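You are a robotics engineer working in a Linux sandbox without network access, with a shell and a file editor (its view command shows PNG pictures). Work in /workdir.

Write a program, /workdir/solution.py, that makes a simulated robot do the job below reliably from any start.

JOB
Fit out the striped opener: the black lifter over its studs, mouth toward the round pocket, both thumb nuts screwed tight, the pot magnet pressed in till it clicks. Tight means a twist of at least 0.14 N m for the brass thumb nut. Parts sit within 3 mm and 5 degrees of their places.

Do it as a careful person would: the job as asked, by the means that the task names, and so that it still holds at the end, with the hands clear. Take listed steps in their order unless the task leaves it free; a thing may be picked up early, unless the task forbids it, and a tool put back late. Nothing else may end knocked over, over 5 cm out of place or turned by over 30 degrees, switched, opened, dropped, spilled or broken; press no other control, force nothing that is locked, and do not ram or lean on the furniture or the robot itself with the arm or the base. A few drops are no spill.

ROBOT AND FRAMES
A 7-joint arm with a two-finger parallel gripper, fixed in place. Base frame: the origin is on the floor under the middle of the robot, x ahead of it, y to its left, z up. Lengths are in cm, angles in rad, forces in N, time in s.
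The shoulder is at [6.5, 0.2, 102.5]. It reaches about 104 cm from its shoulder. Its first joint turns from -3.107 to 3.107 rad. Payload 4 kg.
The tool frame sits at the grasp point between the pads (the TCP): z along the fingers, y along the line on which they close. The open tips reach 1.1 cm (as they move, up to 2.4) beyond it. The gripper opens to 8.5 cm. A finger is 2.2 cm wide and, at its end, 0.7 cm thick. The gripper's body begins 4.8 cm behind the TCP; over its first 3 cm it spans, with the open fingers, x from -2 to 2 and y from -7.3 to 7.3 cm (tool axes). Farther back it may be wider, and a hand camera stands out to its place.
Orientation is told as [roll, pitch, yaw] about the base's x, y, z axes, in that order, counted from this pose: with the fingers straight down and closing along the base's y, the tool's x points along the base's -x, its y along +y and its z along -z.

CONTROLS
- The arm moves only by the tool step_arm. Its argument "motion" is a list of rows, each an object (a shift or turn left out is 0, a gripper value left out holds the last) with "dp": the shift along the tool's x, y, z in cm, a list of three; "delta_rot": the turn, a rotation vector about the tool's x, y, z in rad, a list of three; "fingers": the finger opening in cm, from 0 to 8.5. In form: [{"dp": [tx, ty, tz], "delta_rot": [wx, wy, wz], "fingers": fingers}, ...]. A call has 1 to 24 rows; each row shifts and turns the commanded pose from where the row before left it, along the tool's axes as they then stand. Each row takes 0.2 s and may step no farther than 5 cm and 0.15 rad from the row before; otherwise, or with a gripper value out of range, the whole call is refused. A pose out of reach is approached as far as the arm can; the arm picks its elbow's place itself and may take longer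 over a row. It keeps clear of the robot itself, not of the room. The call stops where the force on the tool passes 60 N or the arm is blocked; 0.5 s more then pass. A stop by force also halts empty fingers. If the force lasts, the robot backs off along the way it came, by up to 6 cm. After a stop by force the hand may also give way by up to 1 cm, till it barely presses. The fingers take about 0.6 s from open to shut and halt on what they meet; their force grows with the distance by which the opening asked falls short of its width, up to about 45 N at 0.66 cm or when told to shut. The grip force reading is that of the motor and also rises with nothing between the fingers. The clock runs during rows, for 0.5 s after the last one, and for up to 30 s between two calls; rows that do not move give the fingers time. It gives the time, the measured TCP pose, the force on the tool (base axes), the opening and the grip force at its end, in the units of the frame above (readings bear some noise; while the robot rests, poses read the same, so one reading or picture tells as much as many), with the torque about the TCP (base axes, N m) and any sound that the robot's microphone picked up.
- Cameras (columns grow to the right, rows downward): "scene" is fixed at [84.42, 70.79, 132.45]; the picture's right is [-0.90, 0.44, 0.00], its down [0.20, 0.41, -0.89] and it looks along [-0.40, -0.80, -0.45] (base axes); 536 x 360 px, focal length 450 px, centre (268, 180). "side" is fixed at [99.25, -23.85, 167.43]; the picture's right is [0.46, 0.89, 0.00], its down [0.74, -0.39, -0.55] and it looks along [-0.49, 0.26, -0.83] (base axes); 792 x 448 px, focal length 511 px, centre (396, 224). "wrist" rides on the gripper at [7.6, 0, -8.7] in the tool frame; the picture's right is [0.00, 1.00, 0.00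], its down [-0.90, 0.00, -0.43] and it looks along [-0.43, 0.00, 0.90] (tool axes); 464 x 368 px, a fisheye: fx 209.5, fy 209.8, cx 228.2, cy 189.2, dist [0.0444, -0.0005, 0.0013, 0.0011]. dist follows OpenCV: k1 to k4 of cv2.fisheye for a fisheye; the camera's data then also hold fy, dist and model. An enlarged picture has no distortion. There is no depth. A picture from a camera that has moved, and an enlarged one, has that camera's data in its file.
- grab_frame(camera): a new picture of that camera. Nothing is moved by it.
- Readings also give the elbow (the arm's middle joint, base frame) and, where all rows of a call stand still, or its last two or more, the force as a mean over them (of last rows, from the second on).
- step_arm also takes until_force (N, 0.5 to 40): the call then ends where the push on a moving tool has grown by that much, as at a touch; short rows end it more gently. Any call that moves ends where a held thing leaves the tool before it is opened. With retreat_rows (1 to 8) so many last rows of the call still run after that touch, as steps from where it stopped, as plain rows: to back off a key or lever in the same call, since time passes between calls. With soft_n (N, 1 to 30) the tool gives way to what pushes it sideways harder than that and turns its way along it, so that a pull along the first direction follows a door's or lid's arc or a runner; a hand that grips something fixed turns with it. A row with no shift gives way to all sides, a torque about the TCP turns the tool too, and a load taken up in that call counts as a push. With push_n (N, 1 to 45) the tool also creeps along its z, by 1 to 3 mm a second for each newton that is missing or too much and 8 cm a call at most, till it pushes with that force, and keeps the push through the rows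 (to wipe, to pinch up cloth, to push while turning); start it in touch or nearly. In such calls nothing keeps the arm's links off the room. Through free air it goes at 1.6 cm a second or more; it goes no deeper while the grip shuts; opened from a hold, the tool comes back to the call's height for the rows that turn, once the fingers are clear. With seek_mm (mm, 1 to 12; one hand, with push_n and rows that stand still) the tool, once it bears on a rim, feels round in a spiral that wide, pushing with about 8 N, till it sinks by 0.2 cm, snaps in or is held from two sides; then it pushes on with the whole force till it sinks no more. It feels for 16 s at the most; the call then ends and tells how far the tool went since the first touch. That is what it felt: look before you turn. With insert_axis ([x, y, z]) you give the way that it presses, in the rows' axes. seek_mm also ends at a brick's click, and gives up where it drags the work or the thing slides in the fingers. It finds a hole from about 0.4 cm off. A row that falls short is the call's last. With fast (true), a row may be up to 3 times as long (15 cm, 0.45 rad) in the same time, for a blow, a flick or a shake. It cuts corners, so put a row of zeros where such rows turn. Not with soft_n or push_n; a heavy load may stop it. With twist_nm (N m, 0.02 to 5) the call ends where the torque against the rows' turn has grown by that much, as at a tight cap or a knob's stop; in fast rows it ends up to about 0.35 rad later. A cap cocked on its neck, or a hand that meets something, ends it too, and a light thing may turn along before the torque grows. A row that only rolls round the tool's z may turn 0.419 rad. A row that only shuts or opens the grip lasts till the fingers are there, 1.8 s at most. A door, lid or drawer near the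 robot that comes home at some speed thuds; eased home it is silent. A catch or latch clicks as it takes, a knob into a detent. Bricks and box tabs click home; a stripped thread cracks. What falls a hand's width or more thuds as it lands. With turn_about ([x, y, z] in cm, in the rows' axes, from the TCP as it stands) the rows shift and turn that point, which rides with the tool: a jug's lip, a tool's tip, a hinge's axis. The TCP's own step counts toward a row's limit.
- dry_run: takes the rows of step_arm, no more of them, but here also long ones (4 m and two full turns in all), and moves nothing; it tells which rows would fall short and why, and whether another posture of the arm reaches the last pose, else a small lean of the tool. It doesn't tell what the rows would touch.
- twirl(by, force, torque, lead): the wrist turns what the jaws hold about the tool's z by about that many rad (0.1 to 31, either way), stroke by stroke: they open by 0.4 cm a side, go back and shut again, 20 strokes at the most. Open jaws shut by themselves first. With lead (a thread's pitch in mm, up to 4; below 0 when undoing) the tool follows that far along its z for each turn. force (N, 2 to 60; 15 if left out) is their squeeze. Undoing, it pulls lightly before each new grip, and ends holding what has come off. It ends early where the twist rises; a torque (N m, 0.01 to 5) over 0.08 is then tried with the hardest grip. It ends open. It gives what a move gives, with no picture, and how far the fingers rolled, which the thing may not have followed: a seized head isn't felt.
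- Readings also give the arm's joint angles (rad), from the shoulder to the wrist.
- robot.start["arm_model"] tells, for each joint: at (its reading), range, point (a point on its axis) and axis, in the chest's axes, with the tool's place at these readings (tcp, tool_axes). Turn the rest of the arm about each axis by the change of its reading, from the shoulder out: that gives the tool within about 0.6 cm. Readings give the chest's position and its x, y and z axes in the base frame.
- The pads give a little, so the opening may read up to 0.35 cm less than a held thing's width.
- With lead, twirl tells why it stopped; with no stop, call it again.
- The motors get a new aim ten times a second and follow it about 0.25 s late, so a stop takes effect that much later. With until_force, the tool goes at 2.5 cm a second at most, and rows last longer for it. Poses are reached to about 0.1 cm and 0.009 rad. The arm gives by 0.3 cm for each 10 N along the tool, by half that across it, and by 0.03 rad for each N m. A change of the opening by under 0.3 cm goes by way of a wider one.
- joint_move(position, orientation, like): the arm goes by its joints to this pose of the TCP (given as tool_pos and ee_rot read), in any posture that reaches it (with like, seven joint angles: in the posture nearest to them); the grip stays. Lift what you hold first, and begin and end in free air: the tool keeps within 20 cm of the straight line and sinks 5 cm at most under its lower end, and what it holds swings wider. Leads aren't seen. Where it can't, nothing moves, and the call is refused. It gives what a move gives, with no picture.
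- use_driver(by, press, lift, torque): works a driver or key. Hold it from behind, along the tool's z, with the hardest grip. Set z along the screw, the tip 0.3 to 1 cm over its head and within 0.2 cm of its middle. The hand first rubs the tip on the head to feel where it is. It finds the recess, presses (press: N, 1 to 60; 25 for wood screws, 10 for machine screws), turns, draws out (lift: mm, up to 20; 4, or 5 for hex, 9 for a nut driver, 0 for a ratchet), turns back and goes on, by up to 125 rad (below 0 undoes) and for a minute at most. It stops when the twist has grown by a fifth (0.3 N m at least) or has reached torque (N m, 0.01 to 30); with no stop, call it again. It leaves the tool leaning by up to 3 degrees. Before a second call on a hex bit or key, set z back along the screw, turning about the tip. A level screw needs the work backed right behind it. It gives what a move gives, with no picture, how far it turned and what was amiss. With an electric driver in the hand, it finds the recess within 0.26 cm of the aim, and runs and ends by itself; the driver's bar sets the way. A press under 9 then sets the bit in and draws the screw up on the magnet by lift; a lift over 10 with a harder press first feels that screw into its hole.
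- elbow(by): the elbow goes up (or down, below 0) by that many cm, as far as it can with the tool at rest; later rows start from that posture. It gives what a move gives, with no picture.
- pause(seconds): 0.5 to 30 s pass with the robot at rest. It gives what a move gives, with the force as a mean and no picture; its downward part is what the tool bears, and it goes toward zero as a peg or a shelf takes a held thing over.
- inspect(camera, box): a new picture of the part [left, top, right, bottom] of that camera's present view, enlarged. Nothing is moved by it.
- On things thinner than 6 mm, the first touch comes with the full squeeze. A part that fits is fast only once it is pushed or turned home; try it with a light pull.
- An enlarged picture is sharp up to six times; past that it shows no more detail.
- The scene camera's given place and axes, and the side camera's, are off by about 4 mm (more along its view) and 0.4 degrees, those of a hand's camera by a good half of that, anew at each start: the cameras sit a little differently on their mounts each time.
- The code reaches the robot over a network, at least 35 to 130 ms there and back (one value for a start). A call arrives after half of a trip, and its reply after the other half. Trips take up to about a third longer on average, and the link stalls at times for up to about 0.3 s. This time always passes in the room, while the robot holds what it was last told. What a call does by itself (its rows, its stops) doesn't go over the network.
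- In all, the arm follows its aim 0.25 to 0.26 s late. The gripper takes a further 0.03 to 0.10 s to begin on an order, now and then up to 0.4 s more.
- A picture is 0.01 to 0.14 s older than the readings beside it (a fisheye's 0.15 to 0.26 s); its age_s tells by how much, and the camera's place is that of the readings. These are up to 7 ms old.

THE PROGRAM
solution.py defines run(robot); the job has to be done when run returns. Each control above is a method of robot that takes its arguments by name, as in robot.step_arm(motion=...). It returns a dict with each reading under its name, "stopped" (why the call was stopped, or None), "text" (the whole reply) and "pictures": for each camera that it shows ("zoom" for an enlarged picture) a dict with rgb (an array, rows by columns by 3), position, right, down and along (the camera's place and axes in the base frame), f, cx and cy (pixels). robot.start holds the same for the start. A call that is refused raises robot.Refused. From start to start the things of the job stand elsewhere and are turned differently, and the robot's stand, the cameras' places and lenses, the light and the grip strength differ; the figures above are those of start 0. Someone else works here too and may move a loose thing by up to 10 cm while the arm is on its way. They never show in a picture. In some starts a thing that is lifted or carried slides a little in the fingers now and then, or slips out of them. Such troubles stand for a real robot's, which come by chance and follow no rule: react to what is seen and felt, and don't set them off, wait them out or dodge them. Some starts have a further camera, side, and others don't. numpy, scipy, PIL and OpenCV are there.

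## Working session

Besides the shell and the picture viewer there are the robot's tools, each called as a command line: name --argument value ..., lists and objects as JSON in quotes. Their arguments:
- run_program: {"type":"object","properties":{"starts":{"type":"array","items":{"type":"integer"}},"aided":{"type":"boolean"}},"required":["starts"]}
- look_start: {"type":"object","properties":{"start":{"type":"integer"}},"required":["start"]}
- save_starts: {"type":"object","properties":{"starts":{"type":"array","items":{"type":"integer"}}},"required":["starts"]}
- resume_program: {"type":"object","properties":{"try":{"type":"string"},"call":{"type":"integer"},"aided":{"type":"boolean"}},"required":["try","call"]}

Start 0 reads:
t: 0.0
tool_pos: [37.65, -0.45, 116.46]
ee_rot: [0.0, 0.0, 0.0]
ft_force: [-0.3, 0.0, -0.5]
torque: [0.0, 0.02, 0.03]
width: 8.51
finger_force: 0.0
joint angles: [1.894, -0.51, 1.192, 1.497, 0.487, 1.815, 2.519]
elbow: [13.32, -18.49, 139.42]
chest position: [0.01, 0.02, 102.48]
chest axes: [[1.0, -0.0002, 0.0], [0.0002, 1.0, 0.0], [0.0, 0.0, 1.0]]
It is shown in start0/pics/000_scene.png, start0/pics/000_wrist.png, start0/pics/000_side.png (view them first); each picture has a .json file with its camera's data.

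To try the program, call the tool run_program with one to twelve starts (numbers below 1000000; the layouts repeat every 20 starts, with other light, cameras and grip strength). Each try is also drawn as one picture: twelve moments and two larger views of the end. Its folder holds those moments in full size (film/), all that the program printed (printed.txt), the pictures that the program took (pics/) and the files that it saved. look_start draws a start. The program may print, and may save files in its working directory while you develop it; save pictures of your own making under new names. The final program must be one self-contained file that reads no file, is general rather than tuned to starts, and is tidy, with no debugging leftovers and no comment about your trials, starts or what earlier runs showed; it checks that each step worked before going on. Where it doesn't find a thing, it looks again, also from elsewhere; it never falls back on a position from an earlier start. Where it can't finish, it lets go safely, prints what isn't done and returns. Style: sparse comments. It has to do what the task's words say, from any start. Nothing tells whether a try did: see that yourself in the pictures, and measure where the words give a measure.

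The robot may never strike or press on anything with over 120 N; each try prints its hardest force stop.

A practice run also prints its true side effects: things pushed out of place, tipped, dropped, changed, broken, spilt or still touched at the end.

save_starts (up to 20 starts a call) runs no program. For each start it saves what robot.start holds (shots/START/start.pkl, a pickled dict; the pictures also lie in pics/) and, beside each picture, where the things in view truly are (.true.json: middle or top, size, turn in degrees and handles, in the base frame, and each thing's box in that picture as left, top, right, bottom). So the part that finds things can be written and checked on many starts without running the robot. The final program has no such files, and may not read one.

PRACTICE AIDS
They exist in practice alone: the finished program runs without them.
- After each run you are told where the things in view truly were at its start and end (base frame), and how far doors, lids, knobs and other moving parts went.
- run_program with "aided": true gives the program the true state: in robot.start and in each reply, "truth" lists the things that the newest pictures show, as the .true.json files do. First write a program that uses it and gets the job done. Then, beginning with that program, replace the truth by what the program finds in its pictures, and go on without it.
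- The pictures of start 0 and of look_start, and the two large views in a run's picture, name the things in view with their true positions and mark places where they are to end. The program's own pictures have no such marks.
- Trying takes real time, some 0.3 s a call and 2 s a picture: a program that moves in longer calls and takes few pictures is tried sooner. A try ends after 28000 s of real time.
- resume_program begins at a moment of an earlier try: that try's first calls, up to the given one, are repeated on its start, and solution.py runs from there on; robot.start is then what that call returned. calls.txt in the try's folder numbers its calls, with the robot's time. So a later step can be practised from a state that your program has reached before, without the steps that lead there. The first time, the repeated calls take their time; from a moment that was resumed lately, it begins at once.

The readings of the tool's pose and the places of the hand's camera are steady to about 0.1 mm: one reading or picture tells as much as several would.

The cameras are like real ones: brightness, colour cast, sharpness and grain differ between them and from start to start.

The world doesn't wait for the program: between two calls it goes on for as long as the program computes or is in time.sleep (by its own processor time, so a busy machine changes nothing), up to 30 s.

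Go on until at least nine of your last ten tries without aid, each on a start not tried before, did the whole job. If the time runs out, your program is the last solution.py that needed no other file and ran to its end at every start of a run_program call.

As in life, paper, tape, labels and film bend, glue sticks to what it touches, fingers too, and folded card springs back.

```bash
cd /workdir; ls -laR . | head -50; cat start0/pics/*.json; nproc; python3 -V
```

```text
.:
total 16
drwxr-xr-x  4 agent agent 4096 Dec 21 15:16 .
drwxr-xr-x 22 root  root  4096 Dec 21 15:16 ..
drwxr-xr-x  2 agent agent 4096 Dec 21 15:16 pics
drwxr-xr-x  3 agent agent 4096 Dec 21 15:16 start0

./pics:
total 8
drwxr-xr-x 2 agent agent 4096 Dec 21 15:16 .
drwxr-xr-x 4 agent agent 4096 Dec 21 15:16 ..

./start0:
total 12
drwxr-xr-x 3 agent agent 4096 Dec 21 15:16 .
drwxr-xr-x 4 agent agent 4096 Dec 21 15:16 ..
drwxr-xr-x 2 agent agent 4096 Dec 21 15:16 pics

./start0/pics:
total 976
drwxr-xr-x 2 agent agent   4096 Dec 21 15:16 .
drwxr-xr-x 3 agent agent   4096 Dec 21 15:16 ..
-rw-r--r-- 1 agent agent    195 Jan  1  1970 000_scene.json
-rw-r--r-- 1 agent agent 289756 Jan  1  1970 000_scene.png
-rw-r--r-- 1 agent agent    196 Jan  1  1970 000_side.json
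-rw-r--r-- 1 agent agent 467892 Jan  1  1970 000_side.png
-rw-r--r-- 1 agent agent    268 Jan  1  1970 000_wrist.json
-rw-r--r-- 1 agent agent 216053 Jan  1  1970 000_wrist.png
{"position": [84.42, 70.79, 132.45], "right": [-0.896, 0.4441, 0.0], "down": [0.2014, 0.4064, -0.8912], "along": [-0.3958, -0.7985, -0.4536], "f": 450.1, "cx": 268.0, "cy": 180.0, "age_s": 0.084}{"position": [99.25, -23.85, 167.43], "right": [0.4623, 0.8867, 0.0], "down": [0.7385, -0.3851, -0.5535], "along": [-0.4908, 0.2559, -0.8328], "f": 511.3, "cx": 396.0, "cy": 224.0, "age_s": 0.085}{"position": [30.0, -0.44, 125.21], "right": [0.002, 1.0, -0.0015], "down": [0.9029, -0.0012, 0.4299], "along": [0.4299, -0.0022, -0.9029], "f": 209.5, "cx": 228.2, "cy": 189.2, "fy": 209.8, "dist": [0.0444, -0.0005, 0.0013, 0.0011], "model": "fisheye", "age_s": 0.24}2
Python 3.13.15
```

View /workdir/start0/pics/000_scene.png

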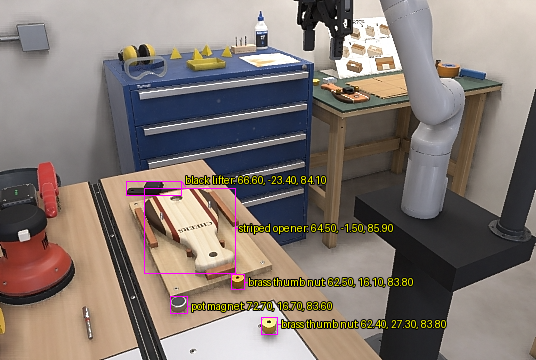

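View /workdir/start0/pics/000_wrist.png

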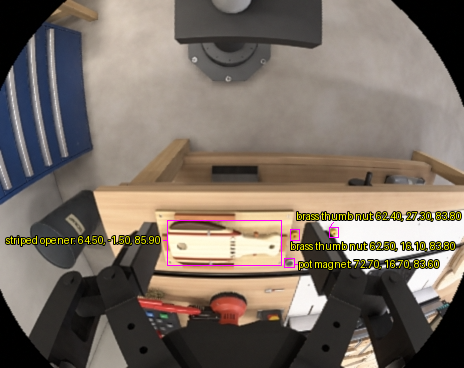

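View /workdir/start0/pics/000_side.png

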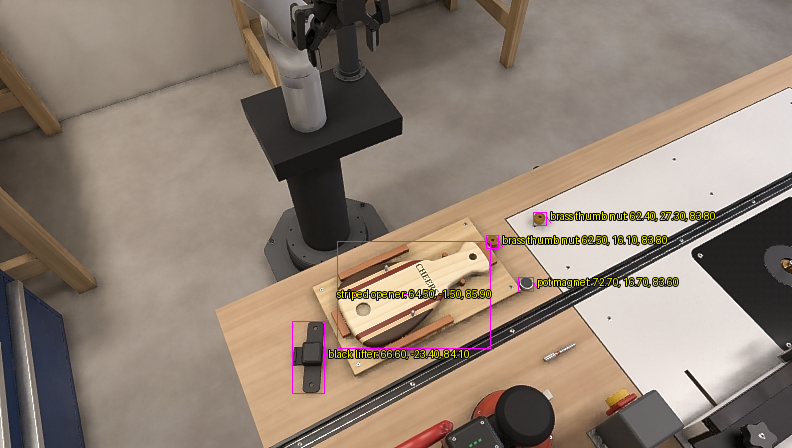

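save_starts --starts '[0,1,2,3,4,5,6,7,8,9,10,11,12,13,14,15,16,17,18,19]'

```text
shots/0: start.pkl, pics/000_scene.true.json, pics/000_wrist.true.json, pics/000_side.true.json
shots/1: start.pkl, pics/000_scene.true.json, pics/000_wrist.true.json, pics/000_side.true.json
shots/2: start.pkl, pics/000_scene.true.json, pics/000_wrist.true.json, pics/000_side.true.json
shots/3: start.pkl, pics/000_scene.true.json, pics/000_wrist.true.json, pics/000_side.true.json
shots/4: start.pkl, pics/000_scene.true.json, pics/000_wrist.true.json, pics/000_side.true.json
shots/5: start.pkl, pics/000_scene.true.json, pics/000_wrist.true.json, pics/000_side.true.json
shots/6: start.pkl, pics/000_scene.true.json, pics/000_wrist.true.json, pics/000_side.true.json
shots/7: start.pkl, pics/000_scene.true.json, pics/000_wrist.true.json, pics/000_side.true.json
shots/8: start.pkl, pics/000_scene.true.json, pics/000_wrist.true.json, pics/000_side.true.json
shots/9: start.pkl, pics/000_scene.true.json, pics/000_wrist.true.json, pics/000_side.true.json
shots/10: start.pkl, pics/000_scene.true.json, pics/000_wrist.true.json, pics/000_side.true.json
shots/11: start.pkl, pics/000_scene.true.json, pics/000_wrist.true.json, pics/000_side.true.json
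shots/12: start.pkl, pics/000_scene.true.json, pics/000_wrist.true.json, pics/000_side.true.json
shots/13: start.pkl, pics/000_scene.true.json, pics/000_wrist.true.json, pics/000_side.true.json
shots/14: start.pkl, pics/000_scene.true.json, pics/000_wrist.true.json, pics/000_side.true.json
shots/15: start.pkl, pics/000_scene.true.json, pics/000_wrist.true.json, pics/000_side.true.json
shots/16: start.pkl, pics/000_scene.true.json, pics/000_wrist.true.json, pics/000_side.true.json
shots/17: start.pkl, pics/000_scene.true.json, pics/000_wrist.true.json, pics/000_side.true.json
shots/18: start.pkl, pics/000_scene.true.json, pics/000_wrist.true.json, pics/000_side.true.json
shots/19: start.pkl, pics/000_scene.true.json, pics/000_wrist.true.json, pics/000_side.true.json
```

```bash
cd /workdir; ls -R shots | head -40; cat shots/0/pics/*.true.json; python3 -c "
import pickle
d=pickle.load(open('shots/0/start.pkl','rb'))
for k,v in d.items():
    if k!='pictures': print(k,v)
for k,v in d['pictures'].items(): print(k,{a:(b if a!='rgb' else b.shape) for a,b in v.items()})
"
```

```text
shots:
0
1
10
11
12
13
14
15
16
17
18
19
2
3
4
5
6
7
8
9

shots/0:
pics
start.pkl

shots/0/pics:
000_scene.json
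000_scene.png
000_scene.true.json
000_side.json
000_side.png
000_side.true.json
000_wrist.json
000_wrist.png
000_wrist.true.json

shots/1:
pics
start.pkl
{"time_s": 0.0, "things": [{"name": "black lifter", "centre": [66.6, -23.4, 84.1], "size": [5.0, 12.2, 2.2], "yaw": -117.0, "tilt": 0, "foot_top_z": [83.0, 85.2], "box": [126, 181, 181, 195]}, {"name": "brass thumb nut", "centre": [62.5, 16.1, 83.8], "size": [2.2, 2.2, 1.7], "yaw": 11.0, "tilt": 0, "foot_top_z": [83.0, 84.7], "box": [231, 274, 244, 289]}, {"name": "brass thumb nut", "centre": [62.4, 27.3, 83.8], "size": [2.2, 2.2, 1.7], "yaw": 14.0, "tilt": 0, "foot_top_z": [83.0, 84.7], "box": [261, 317, 277, 334]}, {"name": "pot magnet", "centre": [72.7, 16.7, 83.6], "size": [2.5, 2.5, 1.2], "yaw": 153.0, "tilt": 0, "foot_top_z": [83.0, 84.2], "box": [170, 296, 187, 313]}, {"name": "striped opener", "centre": [64.5, -1.5, 85.9], "size": [28.0, 14.6, 3.3], "yaw": -90.0, "tilt": 0, "foot_top_z": [84.2, 87.5], "box": [144, 188, 235, 273]}]}{"time_s": 0.0, "things": [{"name": "black lifter", "centre": [66.6, -23.4, 84.1], "size": [5.0, 12.2, 2.2], "yaw": -117.0, "tilt": 0, "foot_top_z": [83.0, 85.2], "box": [292, 321, 324, 393]}, {"name": "brass thumb nut", "centre": [62.5, 16.1, 83.8], "size": [2.2, 2.2, 1.7], "yaw": 11.0, "tilt": 0, "foot_top_z": [83.0, 84.7], "box": [486, 235, 498, 248]}, {"name": "brass thumb nut", "centre": [62.4, 27.3, 83.8], "size": [2.2, 2.2, 1.7], "yaw": 14.0, "tilt": 0, "foot_top_z": [83.0, 84.7], "box": [533, 212, 546, 225]}, {"name": "pot magnet", "centre": [72.7, 16.7, 83.6], "size": [2.5, 2.5, 1.2], "yaw": 153.0, "tilt": 0, "foot_top_z": [83.0, 84.2], "box": [518, 277, 533, 291]}, {"name": "striped opener", "centre": [64.5, -1.5, 85.9], "size": [28.0, 14.6, 3.3], "yaw": -90.0, "tilt": 0, "foot_top_z":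 [84.2, 87.5], "box": [337, 241, 490, 348]}]}{"time_s": 0.0, "things": [{"name": "black lifter", "centre": [66.6, -23.4, 84.1], "size": [5.0, 12.2, 2.2], "yaw": -117.0, "tilt": 0, "foot_top_z": [83.0, 85.2]}, {"name": "brass thumb nut", "centre": [62.5, 16.1, 83.8], "size": [2.2, 2.2, 1.7], "yaw": 11.0, "tilt": 0, "foot_top_z": [83.0, 84.7], "box": [290, 229, 299, 240]}, {"name": "brass thumb nut", "centre": [62.4, 27.3, 83.8], "size": [2.2, 2.2, 1.7], "yaw": 14.0, "tilt": 0, "foot_top_z": [83.0, 84.7], "box": [329, 227, 338, 237]}, {"name": "pot magnet", "centre": [72.7, 16.7, 83.6], "size": [2.5, 2.5, 1.2], "yaw": 153.0, "tilt": 0, "foot_top_z": [83.0, 84.2], "box": [284, 258, 294, 267]}, {"name": "striped opener", "centre": [64.5, -1.5, 85.9], "size": [28.0, 14.6, 3.3], "yaw": -90.0, "tilt": 0, "foot_top_z": [84.2, 87.5], "box": [167, 220, 281, 265]}]}stopped None
text t: 0.0
tool_pos: [37.65, -0.45, 116.46]
ee_rot: [0.0, 0.0, 0.0]
ft_force: [-0.3, 0.0, -0.5]
torque: [0.0, 0.02, 0.03]
width: 8.51
finger_force: 0.0
joint angles: [1.894, -0.51, 1.192, 1.497, 0.487, 1.815, 2.519]
elbow: [13.32, -18.49, 139.42]
chest position: [0.01, 0.02, 102.48]
chest axes: [[1.0, -0.0002, 0.0], [0.0002, 1.0, 0.0], [0.0, 0.0, 1.0]]
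t 0.0
tool_pos [37.65, -0.45, 116.46]
ee_rot [0.0, 0.0, 0.0]
ft_force [-0.3, 0.0, -0.5]
torque [0.0, 0.02, 0.03]
width 8.51
finger_force 0.0
joint angles [1.894, -0.51, 1.192, 1.497, 0.487, 1.815, 2.519]
elbow [13.32, -18.49, 139.42]
chest position [0.01, 0.02, 102.48]
chest axes [[1.0, -0.0002, 0.0], [0.0002, 1.0, 0.0], [0.0, 0.0, 1.0]]
arm_model {'at': [1.89438, -0.50981, 1.19276, 1.49819, 0.48677, 1.81602, 2.51834], 'range': [[-3.05433, 3.05433], [-2.19911, 2.19911], [-3.05433, 3.05433], [0.03491, 2.53073], [-3.05433, 3.05433], [-2.04204, 2.04204], [-3.05433, 3.05433]], 'point': [[6.0, 0.0, -12.84], [6.51, 0.17, 0.0], [10.38, -9.36, 18.36], [13.26, -18.68, 37.02], [29.29, -6.47, 42.37], [37.63, -0.46, 44.94], [37.62, -0.44, 28.2]], 'axis': [[0.0, 0.0, 1.0], [-0.9481, -0.318, 0.0], [-0.1552, 0.4626, -0.8729], [-0.608, 0.6517, 0.4535], [-0.7878, -0.5659, -0.243], [-0.5833, 0.8122, -0.0002], [-0.0004, 0.0, 1.0]], 'slides': [False, False, False, False, False, False, False], 'tcp': [37.63, -0.44, 13.99], 'tool_axes': [[-1.0, 0.0004, -0.0004], [0.0004, 1.0, 0.0], [0.0004, 0.0, -1.0]]}
scene {'position': array([ 84.42,  70.79, 132.45]), 'right': array([-0.896 ,  0.4441,  0.    ]), 'down': array([ 0.2014,  0.4064, -0.8912]), 'along': array([-0.3958, -0.7985, -0.4536]), 'f': 450.1, 'cx': 268.0, 'cy': 180.0, 'age_s': 0.084, 'rgb': (360, 536, 3)}
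wrist {'position': array([ 30.  ,  -0.44, 125.21]), 'right': array([ 0.002 ,  1.    , -0.0015]), 'down': array([ 0.9029, -0.0012,  0.4299]), 'along': array([ 0.4299, -0.0022, -0.9029]), 'f': 209.5, 'cx': 228.2, 'cy': 189.2, 'fy': 209.8, 'dist': array([ 0.0444, -0.0005,  0.0013,  0.0011]), 'model': 'fisheye', 'age_s': 0.24, 'rgb': (368, 464, 3)}
side {'position': array([ 99.25, -23.85, 167.43]), 'right': array([0.4623, 0.8867, 0.    ]), 'down': array([ 0.7385, -0.3851, -0.5535]), 'along': array([-0.4908,  0.2559, -0.8328]), 'f': 511.3, 'cx': 396.0, 'cy': 224.0, 'age_s': 0.085, 'rgb': (448, 792, 3)}
```

```bash
cd /workdir; python3 -c "
import json,pickle
for s in range(20):
    d=pickle.load(open(f'shots/{s}/start.pkl','rb'))
    print(s,d['tool_pos'],d['ee_rot'],d['chest position'],{k:(v['rgb'].shape[:2],v['position'].round(0).tolist(),v['f']) for k,v in d['pictures'].items()})
    T={}
    for t in json.load(open(f'shots/{s}/pics/000_side.true.json'))['things']:
        print('    ',t['name'],t['centre'],t['size'],t['yaw'],t['tilt'],t['foot_top_z'],{k:v for k,v in t.items() if k not in ('name','centre','size','yaw','tilt','foot_top_z','box')})
"
python3 -c "
from PIL import Image
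import numpy as np
for cam,w,h in (('side',495,280),('scene',495,332),('wrist',464,368)):
  for part in range(2):
    M=Image.new('RGB',(w*4,h*3))
    for i in range(10):
        im=Image.open(f'shots/{part*10+i}/pics/000_{cam}.png').resize((w,h))
        M.paste(im,((i%4)*w,(i//4)*h))
    M.save(f'pics/m_{cam}{part}.png')
"
```

```text
0 [37.65, -0.45, 116.46] [0.0, 0.0, 0.0] [0.01, 0.02, 102.48] {'scene': ((360, 536), [84.0, 71.0, 132.0], 450.1), 'wrist': ((368, 464), [30.0, -0.0, 125.0], 209.5), 'side': ((448, 792), [99.0, -24.0, 167.0], 511.3)}
     black lifter [66.6, -23.4, 84.1] [5.0, 12.2, 2.2] -117.0 0 [83.0, 85.2] {}
     brass thumb nut [62.5, 16.1, 83.8] [2.2, 2.2, 1.7] 11.0 0 [83.0, 84.7] {}
     brass thumb nut [62.4, 27.3, 83.8] [2.2, 2.2, 1.7] 14.0 0 [83.0, 84.7] {}
     pot magnet [72.7, 16.7, 83.6] [2.5, 2.5, 1.2] 153.0 0 [83.0, 84.2] {}
     striped opener [64.5, -1.5, 85.9] [28.0, 14.6, 3.3] -90.0 0 [84.2, 87.5] {}
1 [29.9, 33.92, 108.73] [0.0, 0.0, 0.0] [-0.0, -0.01, 102.48] {'scene': ((360, 536), [96.0, -44.0, 135.0], 465.0), 'wrist': ((368, 464), [22.0, 34.0, 117.0], 209.5), 'side': ((448, 792), [12.0, -48.0, 166.0], 541.9)}
     black lifter [47.4, -23.1, 84.1] [5.0, 12.2, 2.2] 174.0 0 [83.0, 85.2] {}
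     brass thumb nut [48.9, 26.5, 83.8] [2.2, 2.2, 1.7] 176.0 0 [83.0, 84.7] {}
     brass thumb nut [37.6, 12.9, 83.8] [2.2, 2.2, 1.7] 139.0 0 [83.0, 84.7] {}
     pot magnet [53.8, 26.7, 83.6] [2.5, 2.5, 1.2] -112.0 0 [83.0, 84.2] {}Traceback (most recent call last):
  File "<string>", line 8, in <module>
    print('    ',t['name'],t['centre'],t['size'],t['yaw'],t['tilt'],t['foot_top_z'],{k:v for k,v in t.items() if k not in ('name','centre','size','yaw','tilt','foot_top_z','box')})
                                       ~^^^^^^^^
KeyError: 'size'
```

View /workdir/pics/m_side0.png

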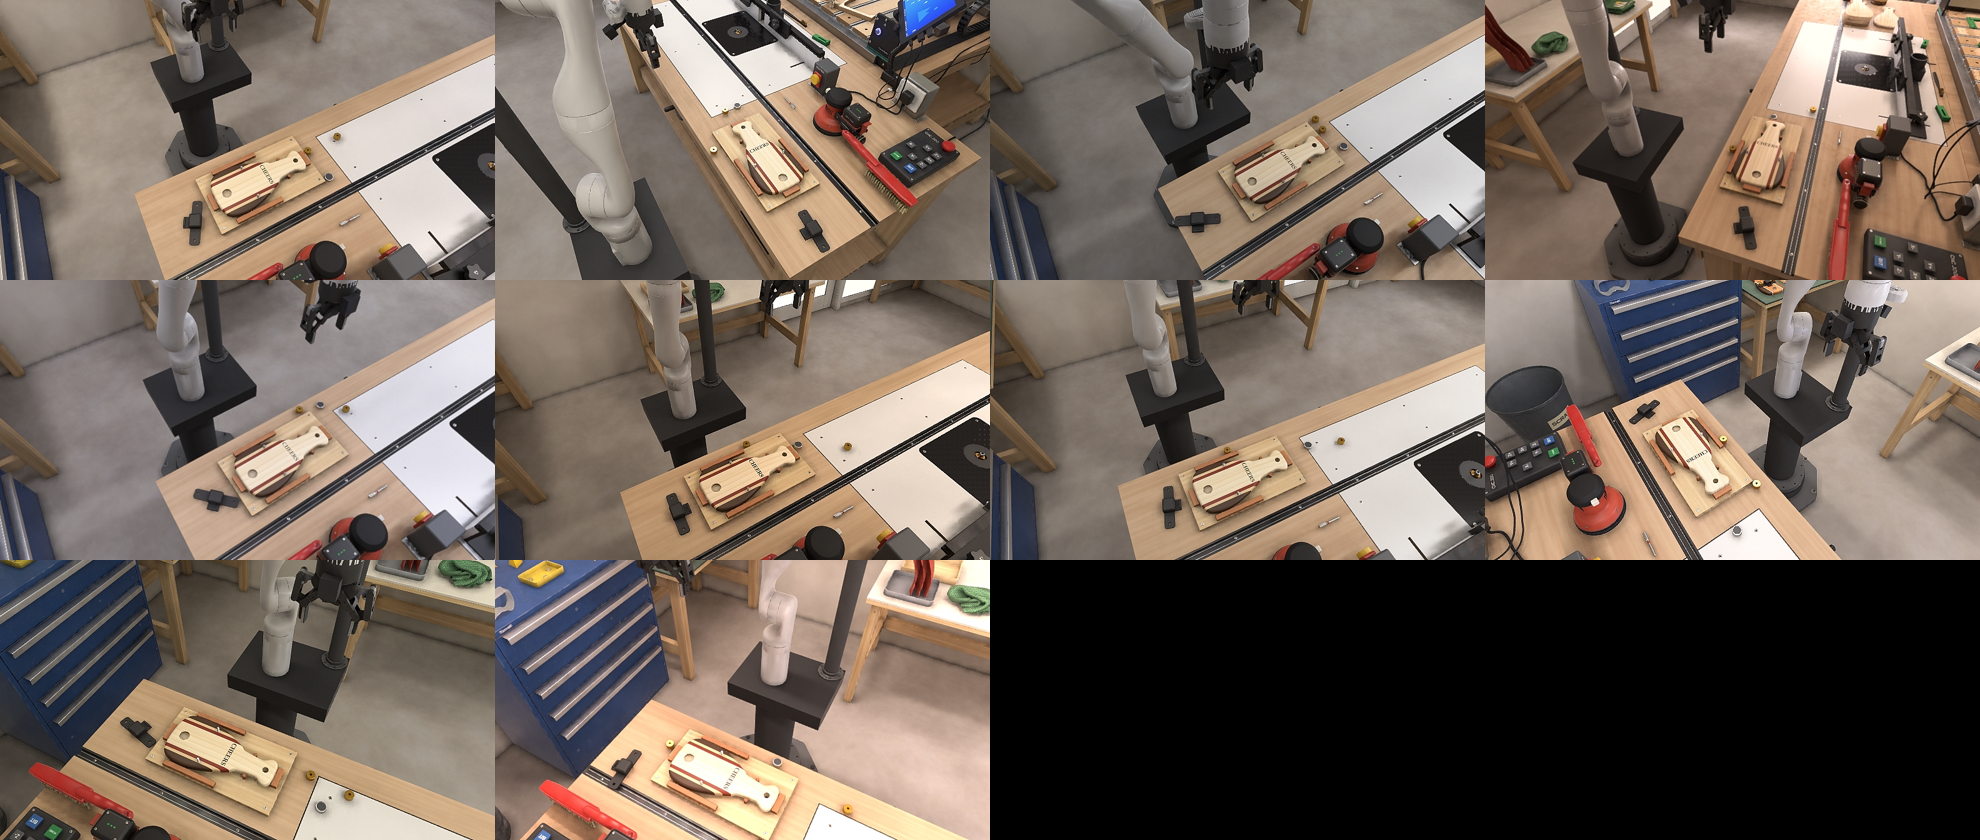

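View /workdir/pics/m_side1.png

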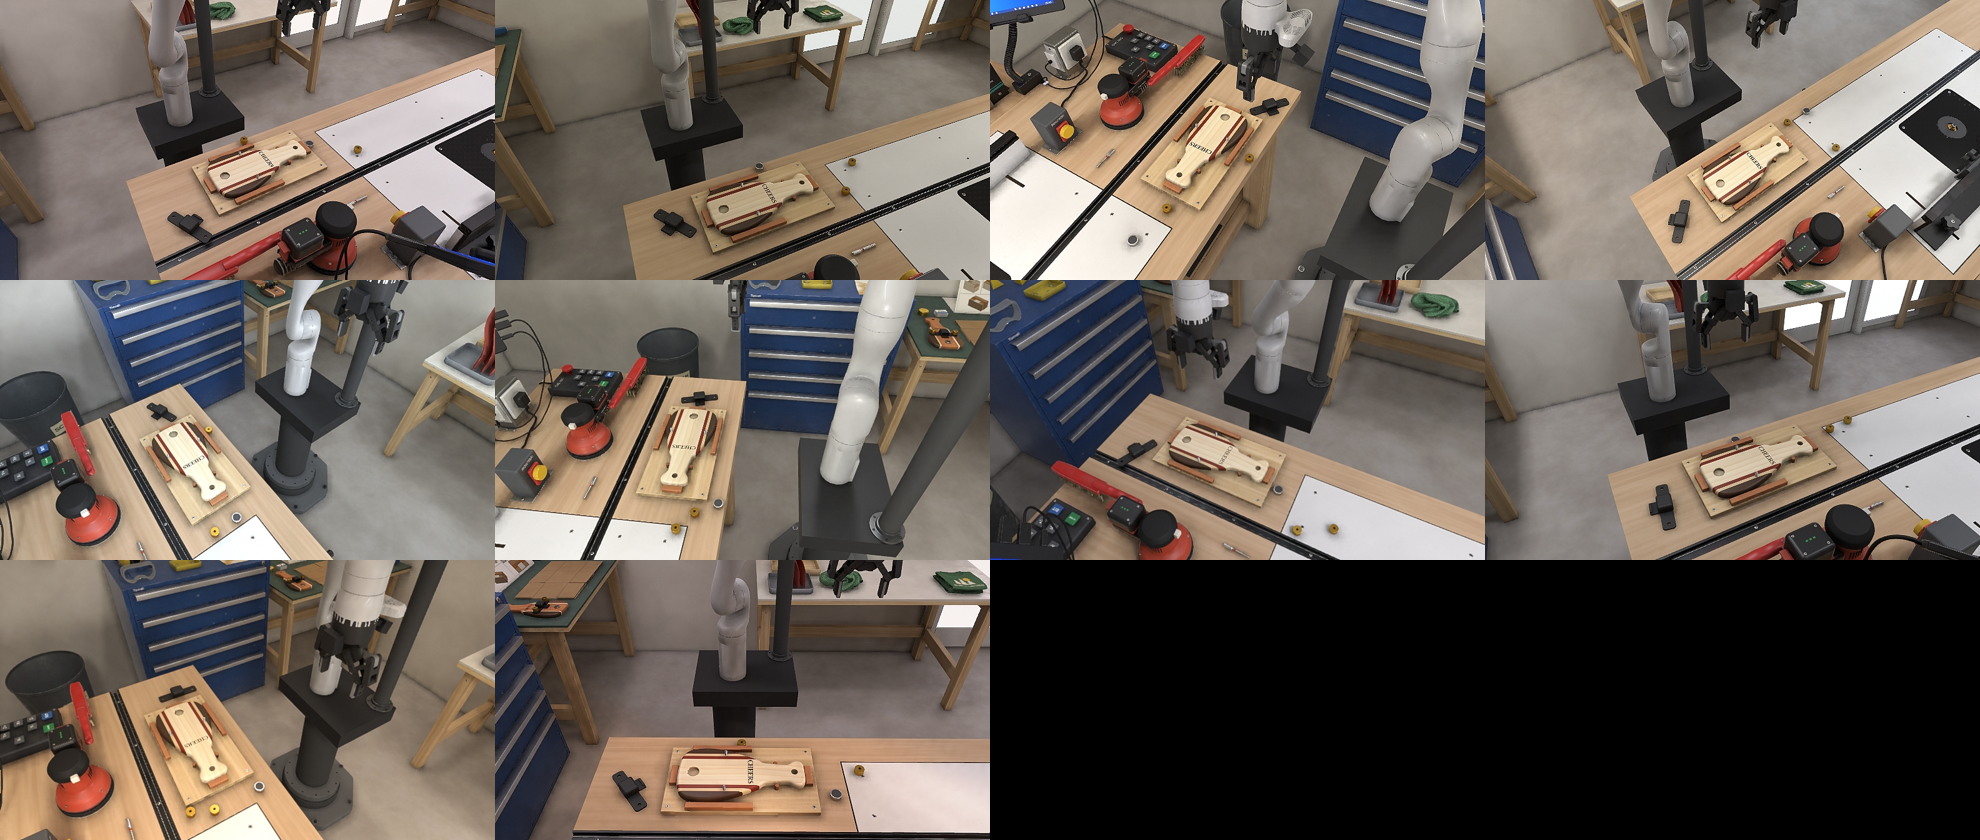

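```bash
cd /workdir; python3 -c "
import json,pickle
for s in range(20):
    d=pickle.load(open(f'shots/{s}/start.pkl','rb'))
    print(s,d['tool_pos'],d['ee_rot'],d['chest position'][2],{k:(v['rgb'].shape[:2],v['position'].round(0).tolist(),v['f']) for k,v in d['pictures'].items() if k!='wrist'})
    o=''
    for t in json.load(open(f'shots/{s}/pics/000_side.true.json'))['things']:
        if 'size' not in t: o+=' | '+str(t); continue
        o+=' | %s %s %s'%(t['name'][-6:],t['centre'],t['yaw'])
    print('   ',o)
"

```

```text
0 [37.65, -0.45, 116.46] [0.0, 0.0, 0.0] 102.48 {'scene': ((360, 536), [84.0, 71.0, 132.0], 450.1), 'side': ((448, 792), [99.0, -24.0, 167.0], 511.3)}
     | lifter [66.6, -23.4, 84.1] -117.0 | mb nut [62.5, 16.1, 83.8] 11.0 | mb nut [62.4, 27.3, 83.8] 14.0 | magnet [72.7, 16.7, 83.6] 153.0 | opener [64.5, -1.5, 85.9] -90.0
1 [29.9, 33.92, 108.73] [0.0, 0.0, 0.0] 102.48 {'scene': ((360, 536), [96.0, -44.0, 135.0], 465.0), 'side': ((448, 792), [12.0, -48.0, 166.0], 541.9)}
     | lifter [47.4, -23.1, 84.1] 174.0 | mb nut [48.9, 26.5, 83.8] 176.0 | mb nut [37.6, 12.9, 83.8] 139.0 | magnet [53.8, 26.7, 83.6] -112.0 | {'name': 'bit height handwheel', 'centre': [37.5, 44.0, 74.9], 'handles': [[34.6, 44.0, 77.3]], 'moves': 'turns', 'axis': [1.0, 0.0, 0.0], 'pivot': [38.6, 44.0, 74.5], 'now': -0.0, 'shut_open': [0.0, 360.0], 'box': [270, 168, 301, 193]}
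2 [37.63, 0.57, 116.93] [0.0, 0.0, 0.0] 102.48 {'scene': ((360, 536), [53.0, 83.0, 119.0], 430.6), 'side': ((448, 792), [76.0, -22.0, 167.0], 514.8)}
     | lifter [45.9, -15.1, 84.1] -28.0 | mb nut [36.2, 33.1, 83.8] -95.0 | mb nut [40.6, 32.3, 83.8] 152.0 | magnet [48.7, 33.7, 83.6] -159.0 | opener [44.5, 13.5, 85.9] -90.0 | y pack [72.5, 6.1, 93.5] -90.0 | {'name': 'battery latch', 'centre': [72.5, 2.3, 92.1], 'handles': [[72.5, 1.9, 94.0]], 'moves': 'turns', 'axis': [1.0, 0.0, 0.0], 'pivot': [72.5, 2.4, 90.0], 'now': 0.0, 'shut_open': [0.0, 60.0], 'box': [520, 416, 541, 441]} |  brush [68.2, -8.0, 86.9] -90.0 | {'name': 'sander switch', 'centre': [71.8, 18.7, 94.3], 'handles': [[71.8, 19.0, 94.3]], 'moves': 'slides', 'axis': [1.0, 0.0, 0.0], 'now': 0.0, 'shut_open': [0.0, 1.4], 'box': [614, 350, 625, 360]}
3 [35.84, 11.46, 114.44] [-0.002, -0.002, 0.0] 102.49 {'scene': ((360, 536), [93.0, 65.0, 131.0], 414.7), 'side': ((448, 792), [66.0, -62.0, 154.0], 493.6)}
     | lifter [55.7, -22.5, 84.1] -152.0 | mb nut [44.3, 2.2, 83.8] -71.0 | mb nut [65.3, 30.6, 83.8] 60.0 | magnet [52.7, 21.8, 83.6] -147.0 | opener [54.5, 3.5, 85.9] -90.0
4 [38.3, 25.44, 113.76] [0.0, 0.0, 0.0] 102.48 {'scene': ((360, 536), [120.0, 82.0, 134.0], 494.5), 'side': ((448, 792), [79.0, -22.0, 165.0], 513.2)}
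     | lifter [49.8, -14.0, 84.1] -46.0 | mb nut [46.0, 35.0, 83.8] 172.0 | mb nut [38.5, 22.5, 83.8] 126.0 | magnet [40.4, 29.4, 83.6] 62.0 | opener [49.5, 8.5, 85.9] -90.0 | ht bit [70.8, 24.3, 83.4] -6.0 | {'name': 'sander switch', 'centre': [76.8, 13.7, 94.3], 'handles': [[76.8, 14.0, 94.3]], 'moves': 'slides', 'axis': [1.0, 0.0, 0.0], 'now': 0.0, 'shut_open': [0.0, 1.4], 'box': [604, 375, 616, 387]}
5 [24.1, 28.87, 116.64] [0.0, 0.0, 0.0] 102.48 {'scene': ((360, 536), [86.0, 72.0, 114.0], 448.5), 'side': ((448, 792), [91.0, -23.0, 158.0], 490.8)}
     | lifter [49.7, -17.6, 84.1] 87.0 | mb nut [55.4, 34.8, 83.8] -74.0 | mb nut [39.4, 8.2, 83.8] -153.0 | magnet [47.2, 22.1, 83.6] -96.0
6 [21.39, 30.95, 111.49] [0.0, 0.0, 0.0] 102.47 {'scene': ((360, 536), [72.0, -64.0, 125.0], 439.0), 'side': ((448, 792), [95.0, -10.0, 165.0], 486.7)}
     | lifter [58.6, -12.5, 84.1] 75.0 | mb nut [61.2, 42.8, 83.8] -134.0 | mb nut [49.2, 8.5, 83.8] -111.0 | magnet [58.0, 32.4, 83.6] 86.0
7 [22.04, 30.47, 114.4] [0.0, 0.0, 0.0] 102.48 {'scene': ((360, 536), [-7.0, 73.0, 123.0], 494.5), 'side': ((448, 792), [75.0, 63.0, 157.0], 489.9)}
     | lifter [58.5, -11.1, 84.1] 110.0 | mb nut [44.3, 13.5, 83.8] -43.0 | mb nut [45.5, 31.3, 83.8] -91.0 | magnet [57.0, 38.6, 83.6] 21.0
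8 [32.46, 19.0, 118.32] [0.0, 0.0, 0.0] 102.46 {'scene': ((360, 536), [104.0, -44.0, 121.0], 460.0), 'side': ((448, 792), [90.0, 30.0, 163.0], 589.6)}
     | lifter [51.5, -19.7, 84.1] 165.0 | mb nut [46.0, 34.7, 83.8] -125.0 | mb nut [45.2, 25.1, 83.8] 137.0 | magnet [51.4, 29.8, 83.6] 70.0 | opener [49.5, 3.5, 85.9] -90.0
9 [32.86, -18.35, 119.07] [0.0, 0.0, 0.0] 102.48 {'scene': ((360, 536), [18.0, -69.0, 129.0], 494.5), 'side': ((448, 792), [95.0, 35.0, 169.0], 603.7)}
     | lifter [63.9, -16.8, 84.1] -84.0 | mb nut [47.7, 38.4, 83.8] -161.0 | mb nut [52.4, -9.7, 83.8] -17.0 | magnet [43.6, 18.1, 83.6] -79.0
10 [37.48, 27.18, 115.13] [0.0, 0.0, 0.0] 102.47 {'scene': ((360, 536), [22.0, 88.0, 130.0], 494.5), 'side': ((448, 792), [103.0, -24.0, 149.0], 523.8)}
     | lifter [57.2, -14.5, 84.1] 118.0 | mb nut [37.8, 9.9, 83.8] -152.0 | mb nut [57.2, 37.1, 83.8] 99.0 | magnet [48.3, 26.4, 83.6] 120.0 | opener [49.5, 8.5, 85.9] -90.0
11 [27.26, 25.92, 115.57] [0.0, 0.0, 0.0] 102.47 {'scene': ((360, 536), [110.0, 59.0, 122.0], 471.6), 'side': ((448, 792), [107.0, -17.0, 151.0], 521.7)}
     | lifter [57.1, -14.7, 84.1] -54.0 | mb nut [56.9, 39.1, 83.8] 176.0 | mb nut [65.3, 30.6, 83.8] -151.0 | magnet [47.7, 13.3, 83.6] -36.0
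12 [40.24, 11.99, 113.14] [0.0, 0.0, 0.0] 102.48 {'scene': ((360, 536), [110.0, 52.0, 122.0], 467.0), 'side': ((448, 792), [16.0, 64.0, 166.0], 615.4)}
     | lifter [45.8, -8.6, 84.1] 142.0 | mb nut [52.5, 33.6, 83.8] 159.0 | mb nut [42.4, 10.8, 83.8] -172.0 | magnet [54.5, 43.9, 83.6] -51.0 | opener [54.5, 13.5, 85.9] -90.0
13 [34.06, 15.96, 114.28] [0.0, 0.0, 0.0] 102.49 {'scene': ((360, 536), [92.0, 63.0, 118.0], 445.6), 'side': ((448, 792), [82.0, -32.0, 168.0], 497.6)}
     | lifter [50.5, -27.2, 84.1] -134.0 | mb nut [43.7, 19.3, 83.8] 12.0 | mb nut [60.3, 25.0, 83.8] 6.0 | magnet [44.0, 28.0, 83.6] 39.0 | opener [49.5, -1.5, 85.9] -90.0
14 [21.79, 30.67, 118.71] [0.0, 0.0, 0.0] 102.47 {'scene': ((360, 536), [97.0, -45.0, 133.0], 397.1), 'side': ((448, 792), [75.0, 63.0, 156.0], 479.1)}
     | lifter [58.6, -10.1, 84.1] 20.0 | mb nut [49.4, 6.5, 83.8] 52.0 | mb nut [64.8, 34.9, 83.8] 133.0 | magnet [58.5, 34.9, 83.6] 88.0
15 [36.14, -10.38, 116.75] [0.0, 0.0, 0.0] 102.48 {'scene': ((360, 536), [108.0, -13.0, 134.0], 493.6), 'side': ((448, 792), [27.0, 64.0, 154.0], 528.1)}
     | lifter [50.1, -17.7, 84.1] 105.0 | mb nut [46.1, 28.3, 83.8] -100.0 | mb nut [42.7, 23.7, 83.8] -76.0 | magnet [37.6, 20.6, 83.6] 48.0 | opener [49.5, 3.5, 85.9] -90.0
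16 [45.93, -2.38, 111.04] [0.0, 0.0, 0.0] 102.48 {'scene': ((360, 536), [106.0, -49.0, 122.0], 441.1), 'side': ((448, 792), [98.0, 33.0, 163.0], 549.3)}
     | lifter [57.6, -19.4, 84.1] -113.0 | mb nut [60.4, 30.2, 83.8] -151.0 | mb nut [56.2, 37.9, 83.8] -105.0 | magnet [52.0, 22.1, 83.6] 75.0 | opener [49.5, 3.5, 85.9] -90.0 | y pack [77.5, -3.9, 93.5] -90.0 | {'name': 'sander switch', 'centre': [76.8, 8.7, 94.3], 'handles': [[76.8, 9.0, 94.3]], 'moves': 'slides', 'axis': [1.0, 0.0, 0.0], 'now': 0.0, 'shut_open': [0.0, 1.4], 'box': [294, 398, 306, 414]} | {'name': 'battery latch', 'centre': [77.5, -7.7, 92.1], 'handles': [[77.5, -8.1, 94.0]], 'moves': 'turns', 'axis': [1.0, 0.0, 0.0], 'pivot': [77.5, -7.6, 90.0], 'now': 0.0, 'shut_open': [0.0, 60.0], 'box': [185, 351, 201, 368]} | sander [77.5, 0.7, 90.3] -90.0 |  brush [73.2, -18.0, 86.9] -90.0 | {'name': 'sander pad', 'centre': [77.5, 4.5, 83.7], 'moves': 'turns', 'axis': [0.0, 0.0, 1.0], 'pivot': [77.5, 4.5, 83.0], 'now': -0.0, 'shut_open': [0.0, 360.0], 'box': [237, 398, 326, 448]} | ht bit [70.8, 19.3, 83.4] -6.0
17 [45.51, 6.66, 110.72] [0.0, 0.0, 0.0] 102.46 {'scene': ((360, 536), [52.0, -70.0, 132.0], 456.4), 'side': ((448, 792), [111.0, -24.0, 145.0], 562.3)}
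     | lifter [60.9, -16.4, 84.1] -99.0 | mb nut [56.3, 32.5, 83.8] 104.0 | mb nut [55.4, 39.4, 83.8] 30.0 | magnet [49.2, 7.3, 83.6] 6.0 | opener [59.5, 8.5, 85.9] -90.0
18 [33.3, 29.2, 109.77] [0.0, 0.0, 0.0] 102.48 {'scene': ((360, 536), [68.0, -64.0, 134.0], 460.3), 'side': ((448, 792), [74.0, 62.0, 150.0], 499.6)}
     | lifter [56.2, -13.8, 84.1] -91.0 | mb nut [68.1, 27.0, 83.8] 9.0 | mb nut [63.3, 29.2, 83.8] -90.0 | magnet [51.5, 29.0, 83.6] 169.0 | {'name': 'bit height handwheel', 'centre': [47.5, 49.0, 74.9], 'handles': [[44.6, 49.0, 77.3]], 'moves': 'turns', 'axis': [1.0, 0.0, 0.0], 'pivot': [48.6, 49.0, 74.5], 'now': -0.0, 'shut_open': [0.0, 360.0]} | opener [59.5, 8.5, 85.9] -90.0
19 [35.75, 28.86, 117.16] [0.002, 0.0, 0.001] 102.49 {'scene': ((360, 536), [104.0, -54.0, 128.0], 422.3), 'side': ((448, 792), [114.0, 4.0, 152.0], 615.4)}
     | lifter [61.9, -20.3, 84.1] 130.0 | mb nut [57.3, 30.2, 83.8] -177.0 | mb nut [49.2, 3.5, 83.8] 172.0 | magnet [63.8, 23.9, 83.6] -162.0
```

```bash
cd /workdir; cat > lib0.py <<'EOF'
import numpy as np, cv2, pickle, json
from scipy.spatial.transform import Rotation as Rot
R0=np.diag([-1.,1,-1])
def rmat(e): return Rot.from_euler('xyz',e).as_matrix()@R0
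def down(yaw): return rmat([0,0,yaw])
class Arm:
    def __init__(s,robot):
        s.r=robot; s.last=robot.start; s.sync()
    def sync(s):
        s.p=np.array(s.last['tool_pos'],float); s.R=rmat(s.last['ee_rot'])
    def rows(s,p,R,step=4.5,rs=0.14,fingers=None):
        p=np.array(p,float)
        rv=Rot.from_matrix(s.R.T@R).as_rotvec()
        n=max(1,int(np.ceil(max(np.linalg.norm(p-s.p)/step,np.linalg.norm(rv)/rs))))
        out=[];Rc=s.R
        for i in range(n):
            row={'dp':(Rc.T@(p-s.p)/n).tolist(),'delta_rot':(rv/n).tolist()}
            if fingers is not None: row['fingers']=fingers
            out.append(row); Rc=Rc@Rot.from_rotvec(rv/n).as_matrix()
        return out
    def go(s,p,R=None,step=4.5,fingers=None,**k):
        s.sync()
        if R is None:R=s.R
        rows=s.rows(p,R,step,fingers=fingers)
        for i in range(0,len(rows),24):
            s.last=s.r.step_arm(motion=rows[i:i+24],**k)
            if s.last['stopped']: break
        s.sync()
        return s.last
EOF
cat > solution.py <<'EOF'
from lib0 import *
def run(robot):
    a=Arm(robot)
    T={}
    for t in robot.start['truth']: print(t)
    o=np.array([64.5,-1.5,85.9])
    r=a.go([o[0],o[1],104],down(0)); print(r['text']); print(r.keys(), r['pictures'].keys() if 'pictures' in r else None)
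    r=robot.grab_frame(camera='wrist'); print(r['text'])
    r=robot.inspect(camera='wrist',box=[116,100,348,284]); print(r['text']); print({k:(v if k!='rgb' else v.shape) for k,v in r['pictures']['zoom'].items()})
    r=a.go([o[0],o[1]-3,94],down(0)); print(r['text'])
    r=robot.inspect(camera='wrist',box=[116,100,348,284]); print({k:(v if k!='rgb' else v.shape) for k,v in r['pictures']['zoom'].items()})
    r=robot.inspect(camera='wrist',box=[190,160,270,220]); print({k:(v if k!='rgb' else v.shape) for k,v in r['pictures']['zoom'].items()})
    r=a.go([66.6,-23.4,92],down(0)); print(r['text'])
    r=robot.inspect(camera='wrist',box=[116,100,348,284])
    r=a.go([66.6,-23.4,92],down(-1.2)); print(r['text'])
    r=robot.inspect(camera='wrist',box=[116,100,348,284])
    r=a.go([66.6,-23.4,92],down(1.2)); print(r['text'])
    r=robot.inspect(camera='wrist',box=[116,100,348,284])
    r=a.go([66.6,-23.4,96],down(0))
    r=a.go([62.5,16.1,96],down(0))
    r=a.go([62.5,16.1,90],down(0))
    r=robot.inspect(camera='wrist',box=[190,160,270,220])
    r=a.go([72.7,16.7,90],down(0))
    r=robot.inspect(camera='wrist',box=[190,160,270,220])
    r=a.go([60,16.7,105],down(0))
EOF
cat lib0.py > tmp.py; tail -n +2 solution.py >> tmp.py; mv tmp.py solution.py
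```

```text
(no output)
```

run_program --starts '[0]' --aided true

```text
start 0: the program ran to its end; ended at 19 s after 19 calls; force stops 0; side effects: none; picture: runs/002_start0/film.png
truly, at the start (base frame, cm): black lifter middle [66.6, -23.4, 84.1], turned -117.0 degrees; brass thumb nut middle [62.5, 16.1, 83.8], turned 11.0 degrees; brass thumb nut middle [62.4, 27.3, 83.8], turned 14.0 degrees; pot magnet middle [72.7, 16.7, 83.6], turned 153.0 degrees; striped opener middle [64.5, -1.5, 85.9], turned -90.0 degrees
truly, at the end (base frame, cm): black lifter middle [66.6, -23.4, 84.1], turned -117.0 degrees; brass thumb nut middle [62.5, 16.1, 83.8], turned 11.0 degrees; brass thumb nut middle [62.4, 27.3, 83.8], turned 14.0 degrees; pot magnet middle [72.7, 16.7, 83.6], turned 153.0 degrees; striped opener middle [64.5, -1.5, 85.9], turned -90.0 degrees; straight bit middle [85.8, 14.3, 83.4], turned -6.0 degrees; sander switch middle [91.8, 3.7, 94.3], slid to 0.0 (shut 0.0, open 1.4); bit height handwheel middle [52.5, 39.0, 74.9], turned to -0.0 degrees (shut 0.0, open 360.0); router switch middle [97.0, 15.0, 88.7], turned to -0.0 degrees (shut 0.0, open 30.0); orbital sander middle [92.5, -4.3, 90.3], turned -90.0 degrees; sander pad middle [92.5, -0.5, 83.7], turned to -0.0 degrees (shut 0.0, open 360.0); battery pack middle [92.5, -8.9, 93.5], turned -90.0 degrees
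truly, parts that move: sander switch slides from 0 (shut) to 14 (open) mm: 0 at the start, 0 to 0 on the way, 0 at the end; sander pad turns from 0 (shut) to 360 (open) degrees: -0 at the start, -0 to -0 on the way, -0 at the end; router switch turns from 0 (shut) to 30 (open) degrees: -0 at the start, -0 to -0 on the way, -0 at the end; home key slides from 0 (shut) to 3 (open) mm: -0 at the start, -0 to -0 on the way, -0 at the end; battery latch turns from 0 (shut) to 60 (open) degrees: 0 at the start, 0 to 0 on the way, 0 at the end; sander fan turns from 0 (shut) to 360 (open) degrees: 0 at the start, 0 to 0 on the way, 0 at the end; bit height handwheel turns from 0 (shut) to 360 (open) degrees: -0 at the start, -0 to -0 on the way, -0 at the end; infeed fence knob turns from 0 (shut) to 180 (open) degrees: 0 at the start, 0 to 0 on the way, 0 at the end
([ 0.0021,  1.    , -0.0012]), 'down': array([ 0.9032, -0.0014,  0.4291]), 'along': array([ 0.4291, -0.0019, -0.9032]), 'f': 355.9, 'cx': 222.5, 'cy': 225.4, 'age_s': 0.236, 'rgb': (464, 464, 3)}
t: 3.6
tool_pos: [64.3, -4.55, 94.34]
ee_rot: [0.0, 0.0, 0.0]
ft_force: [-0.8, -0.1, 0.4]
torque: [-0.05, 0.03, -0.01]
width: 8.51
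finger_force: 0.2
joint angles: [2.545, -1.037, 1.836, 1.136, 0.979, 1.58, 2.674]
elbow: [36.27, -19.13, 124.35]
joints allow a turn about the tool's z of: [6.283, -0.349]
chest position: [0.01, 0.02, 102.48]
chest axes: [[1.0, 0.0, 0.0], [0.0, 1.0, 0.0], [0.0, 0.0, 1.0]]
{'position': array([ 56.68,  -4.59, 103.09]), 'right': array([ 1.4e-03,  1.0e+00, -8.0e-04]), 'down': array([ 9.029e-01, -8.000e-04,  4.297e-01]), 'along': array([ 0.4297, -0.0013, -0.9029]), 'f': 355.9, 'cx': 222.5, 'cy': 225.4, 'age_s': 0.227, 'rgb': (464, 464, 3)}
{'position': array([ 56.68,  -4.6 , 103.09]), 'right': array([ 1.5e-03,  1.0e+00, -9.0e-04]), 'down': array([ 9.029e-01, -9.000e-04,  4.297e-01]), 'along': array([ 0.4297, -0.0015, -0.9029]), 'f': 1195.1, 'cx': 220.9, 'cy': 226.9, 'age_s': 0.238, 'rgb': (464, 464, 3)}
t: 5.8
tool_pos: [66.26, -23.52, 91.64]
ee_rot: [0.002, 0.0, -0.002]
ft_force: [-0.6, -0.1, 0.2]
torque: [0.02, 0.02, 0.03]
width: 8.51
finger_force: 0.0
joint angles: [2.381, -1.218, 1.703, 0.836, 1.218, 1.71, 3.065]
elbow: [35.43, -25.91, 117.72]
joints allow a turn about the tool's z of: [6.283, 0.0]
chest position: [0.01, 0.02, 102.48]
chest axes: [[1.0, -0.0001, 0.0], [0.0001, 1.0, 0.0], [0.0, 0.0, 1.0]]
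t: 8.3
tool_pos: [66.91, -23.17, 92.13]
ee_rot: [0.0, 0.0, -1.204]
ft_force: [-0.1, 0.5, -0.1]
torque: [0.0, -0.02, 0.0]
width: 8.51
finger_force: 0.2
joint angles: [2.412, -1.18, 1.812, 0.794, 1.129, 1.679, 1.895]
elbow: [35.58, -24.67, 119.2]
joints allow a turn about the tool's z of: [5.236, -1.222]
chest position: [0.01, 0.02, 102.48]
chest axes: [[1.0, 0.0, 0.0], [0.0, 1.0, 0.0], [0.0, 0.0, 1.0]]
t: 11.0
tool_pos: [66.81, -23.26, 91.97]
ee_rot: [0.002, -0.003, 0.021]
ft_force: [0.3, -0.3, 1.5]
torque: [-0.01, 0.0, 0.0]
width: 8.51
finger_force: 0.0
joint angles: [2.405, -1.307, 1.454, 0.805, 1.456, 1.833, 3.063]
elbow: [36.72, -26.33, 114.0]
out of reach, approached as far as the arm can: row 10 (row 10: joint 7 at its end (1 is at the shoulder); short by 0.1 cm and 0.122 rad)
joints allow a turn about the tool's z of: [6.109, 0.0]
chest position: [0.01, 0.02, 102.48]
chest axes: [[1.0, 0.0, 0.0], [0.0, 1.0, 0.0], [0.0, 0.0, 1.0]]
```

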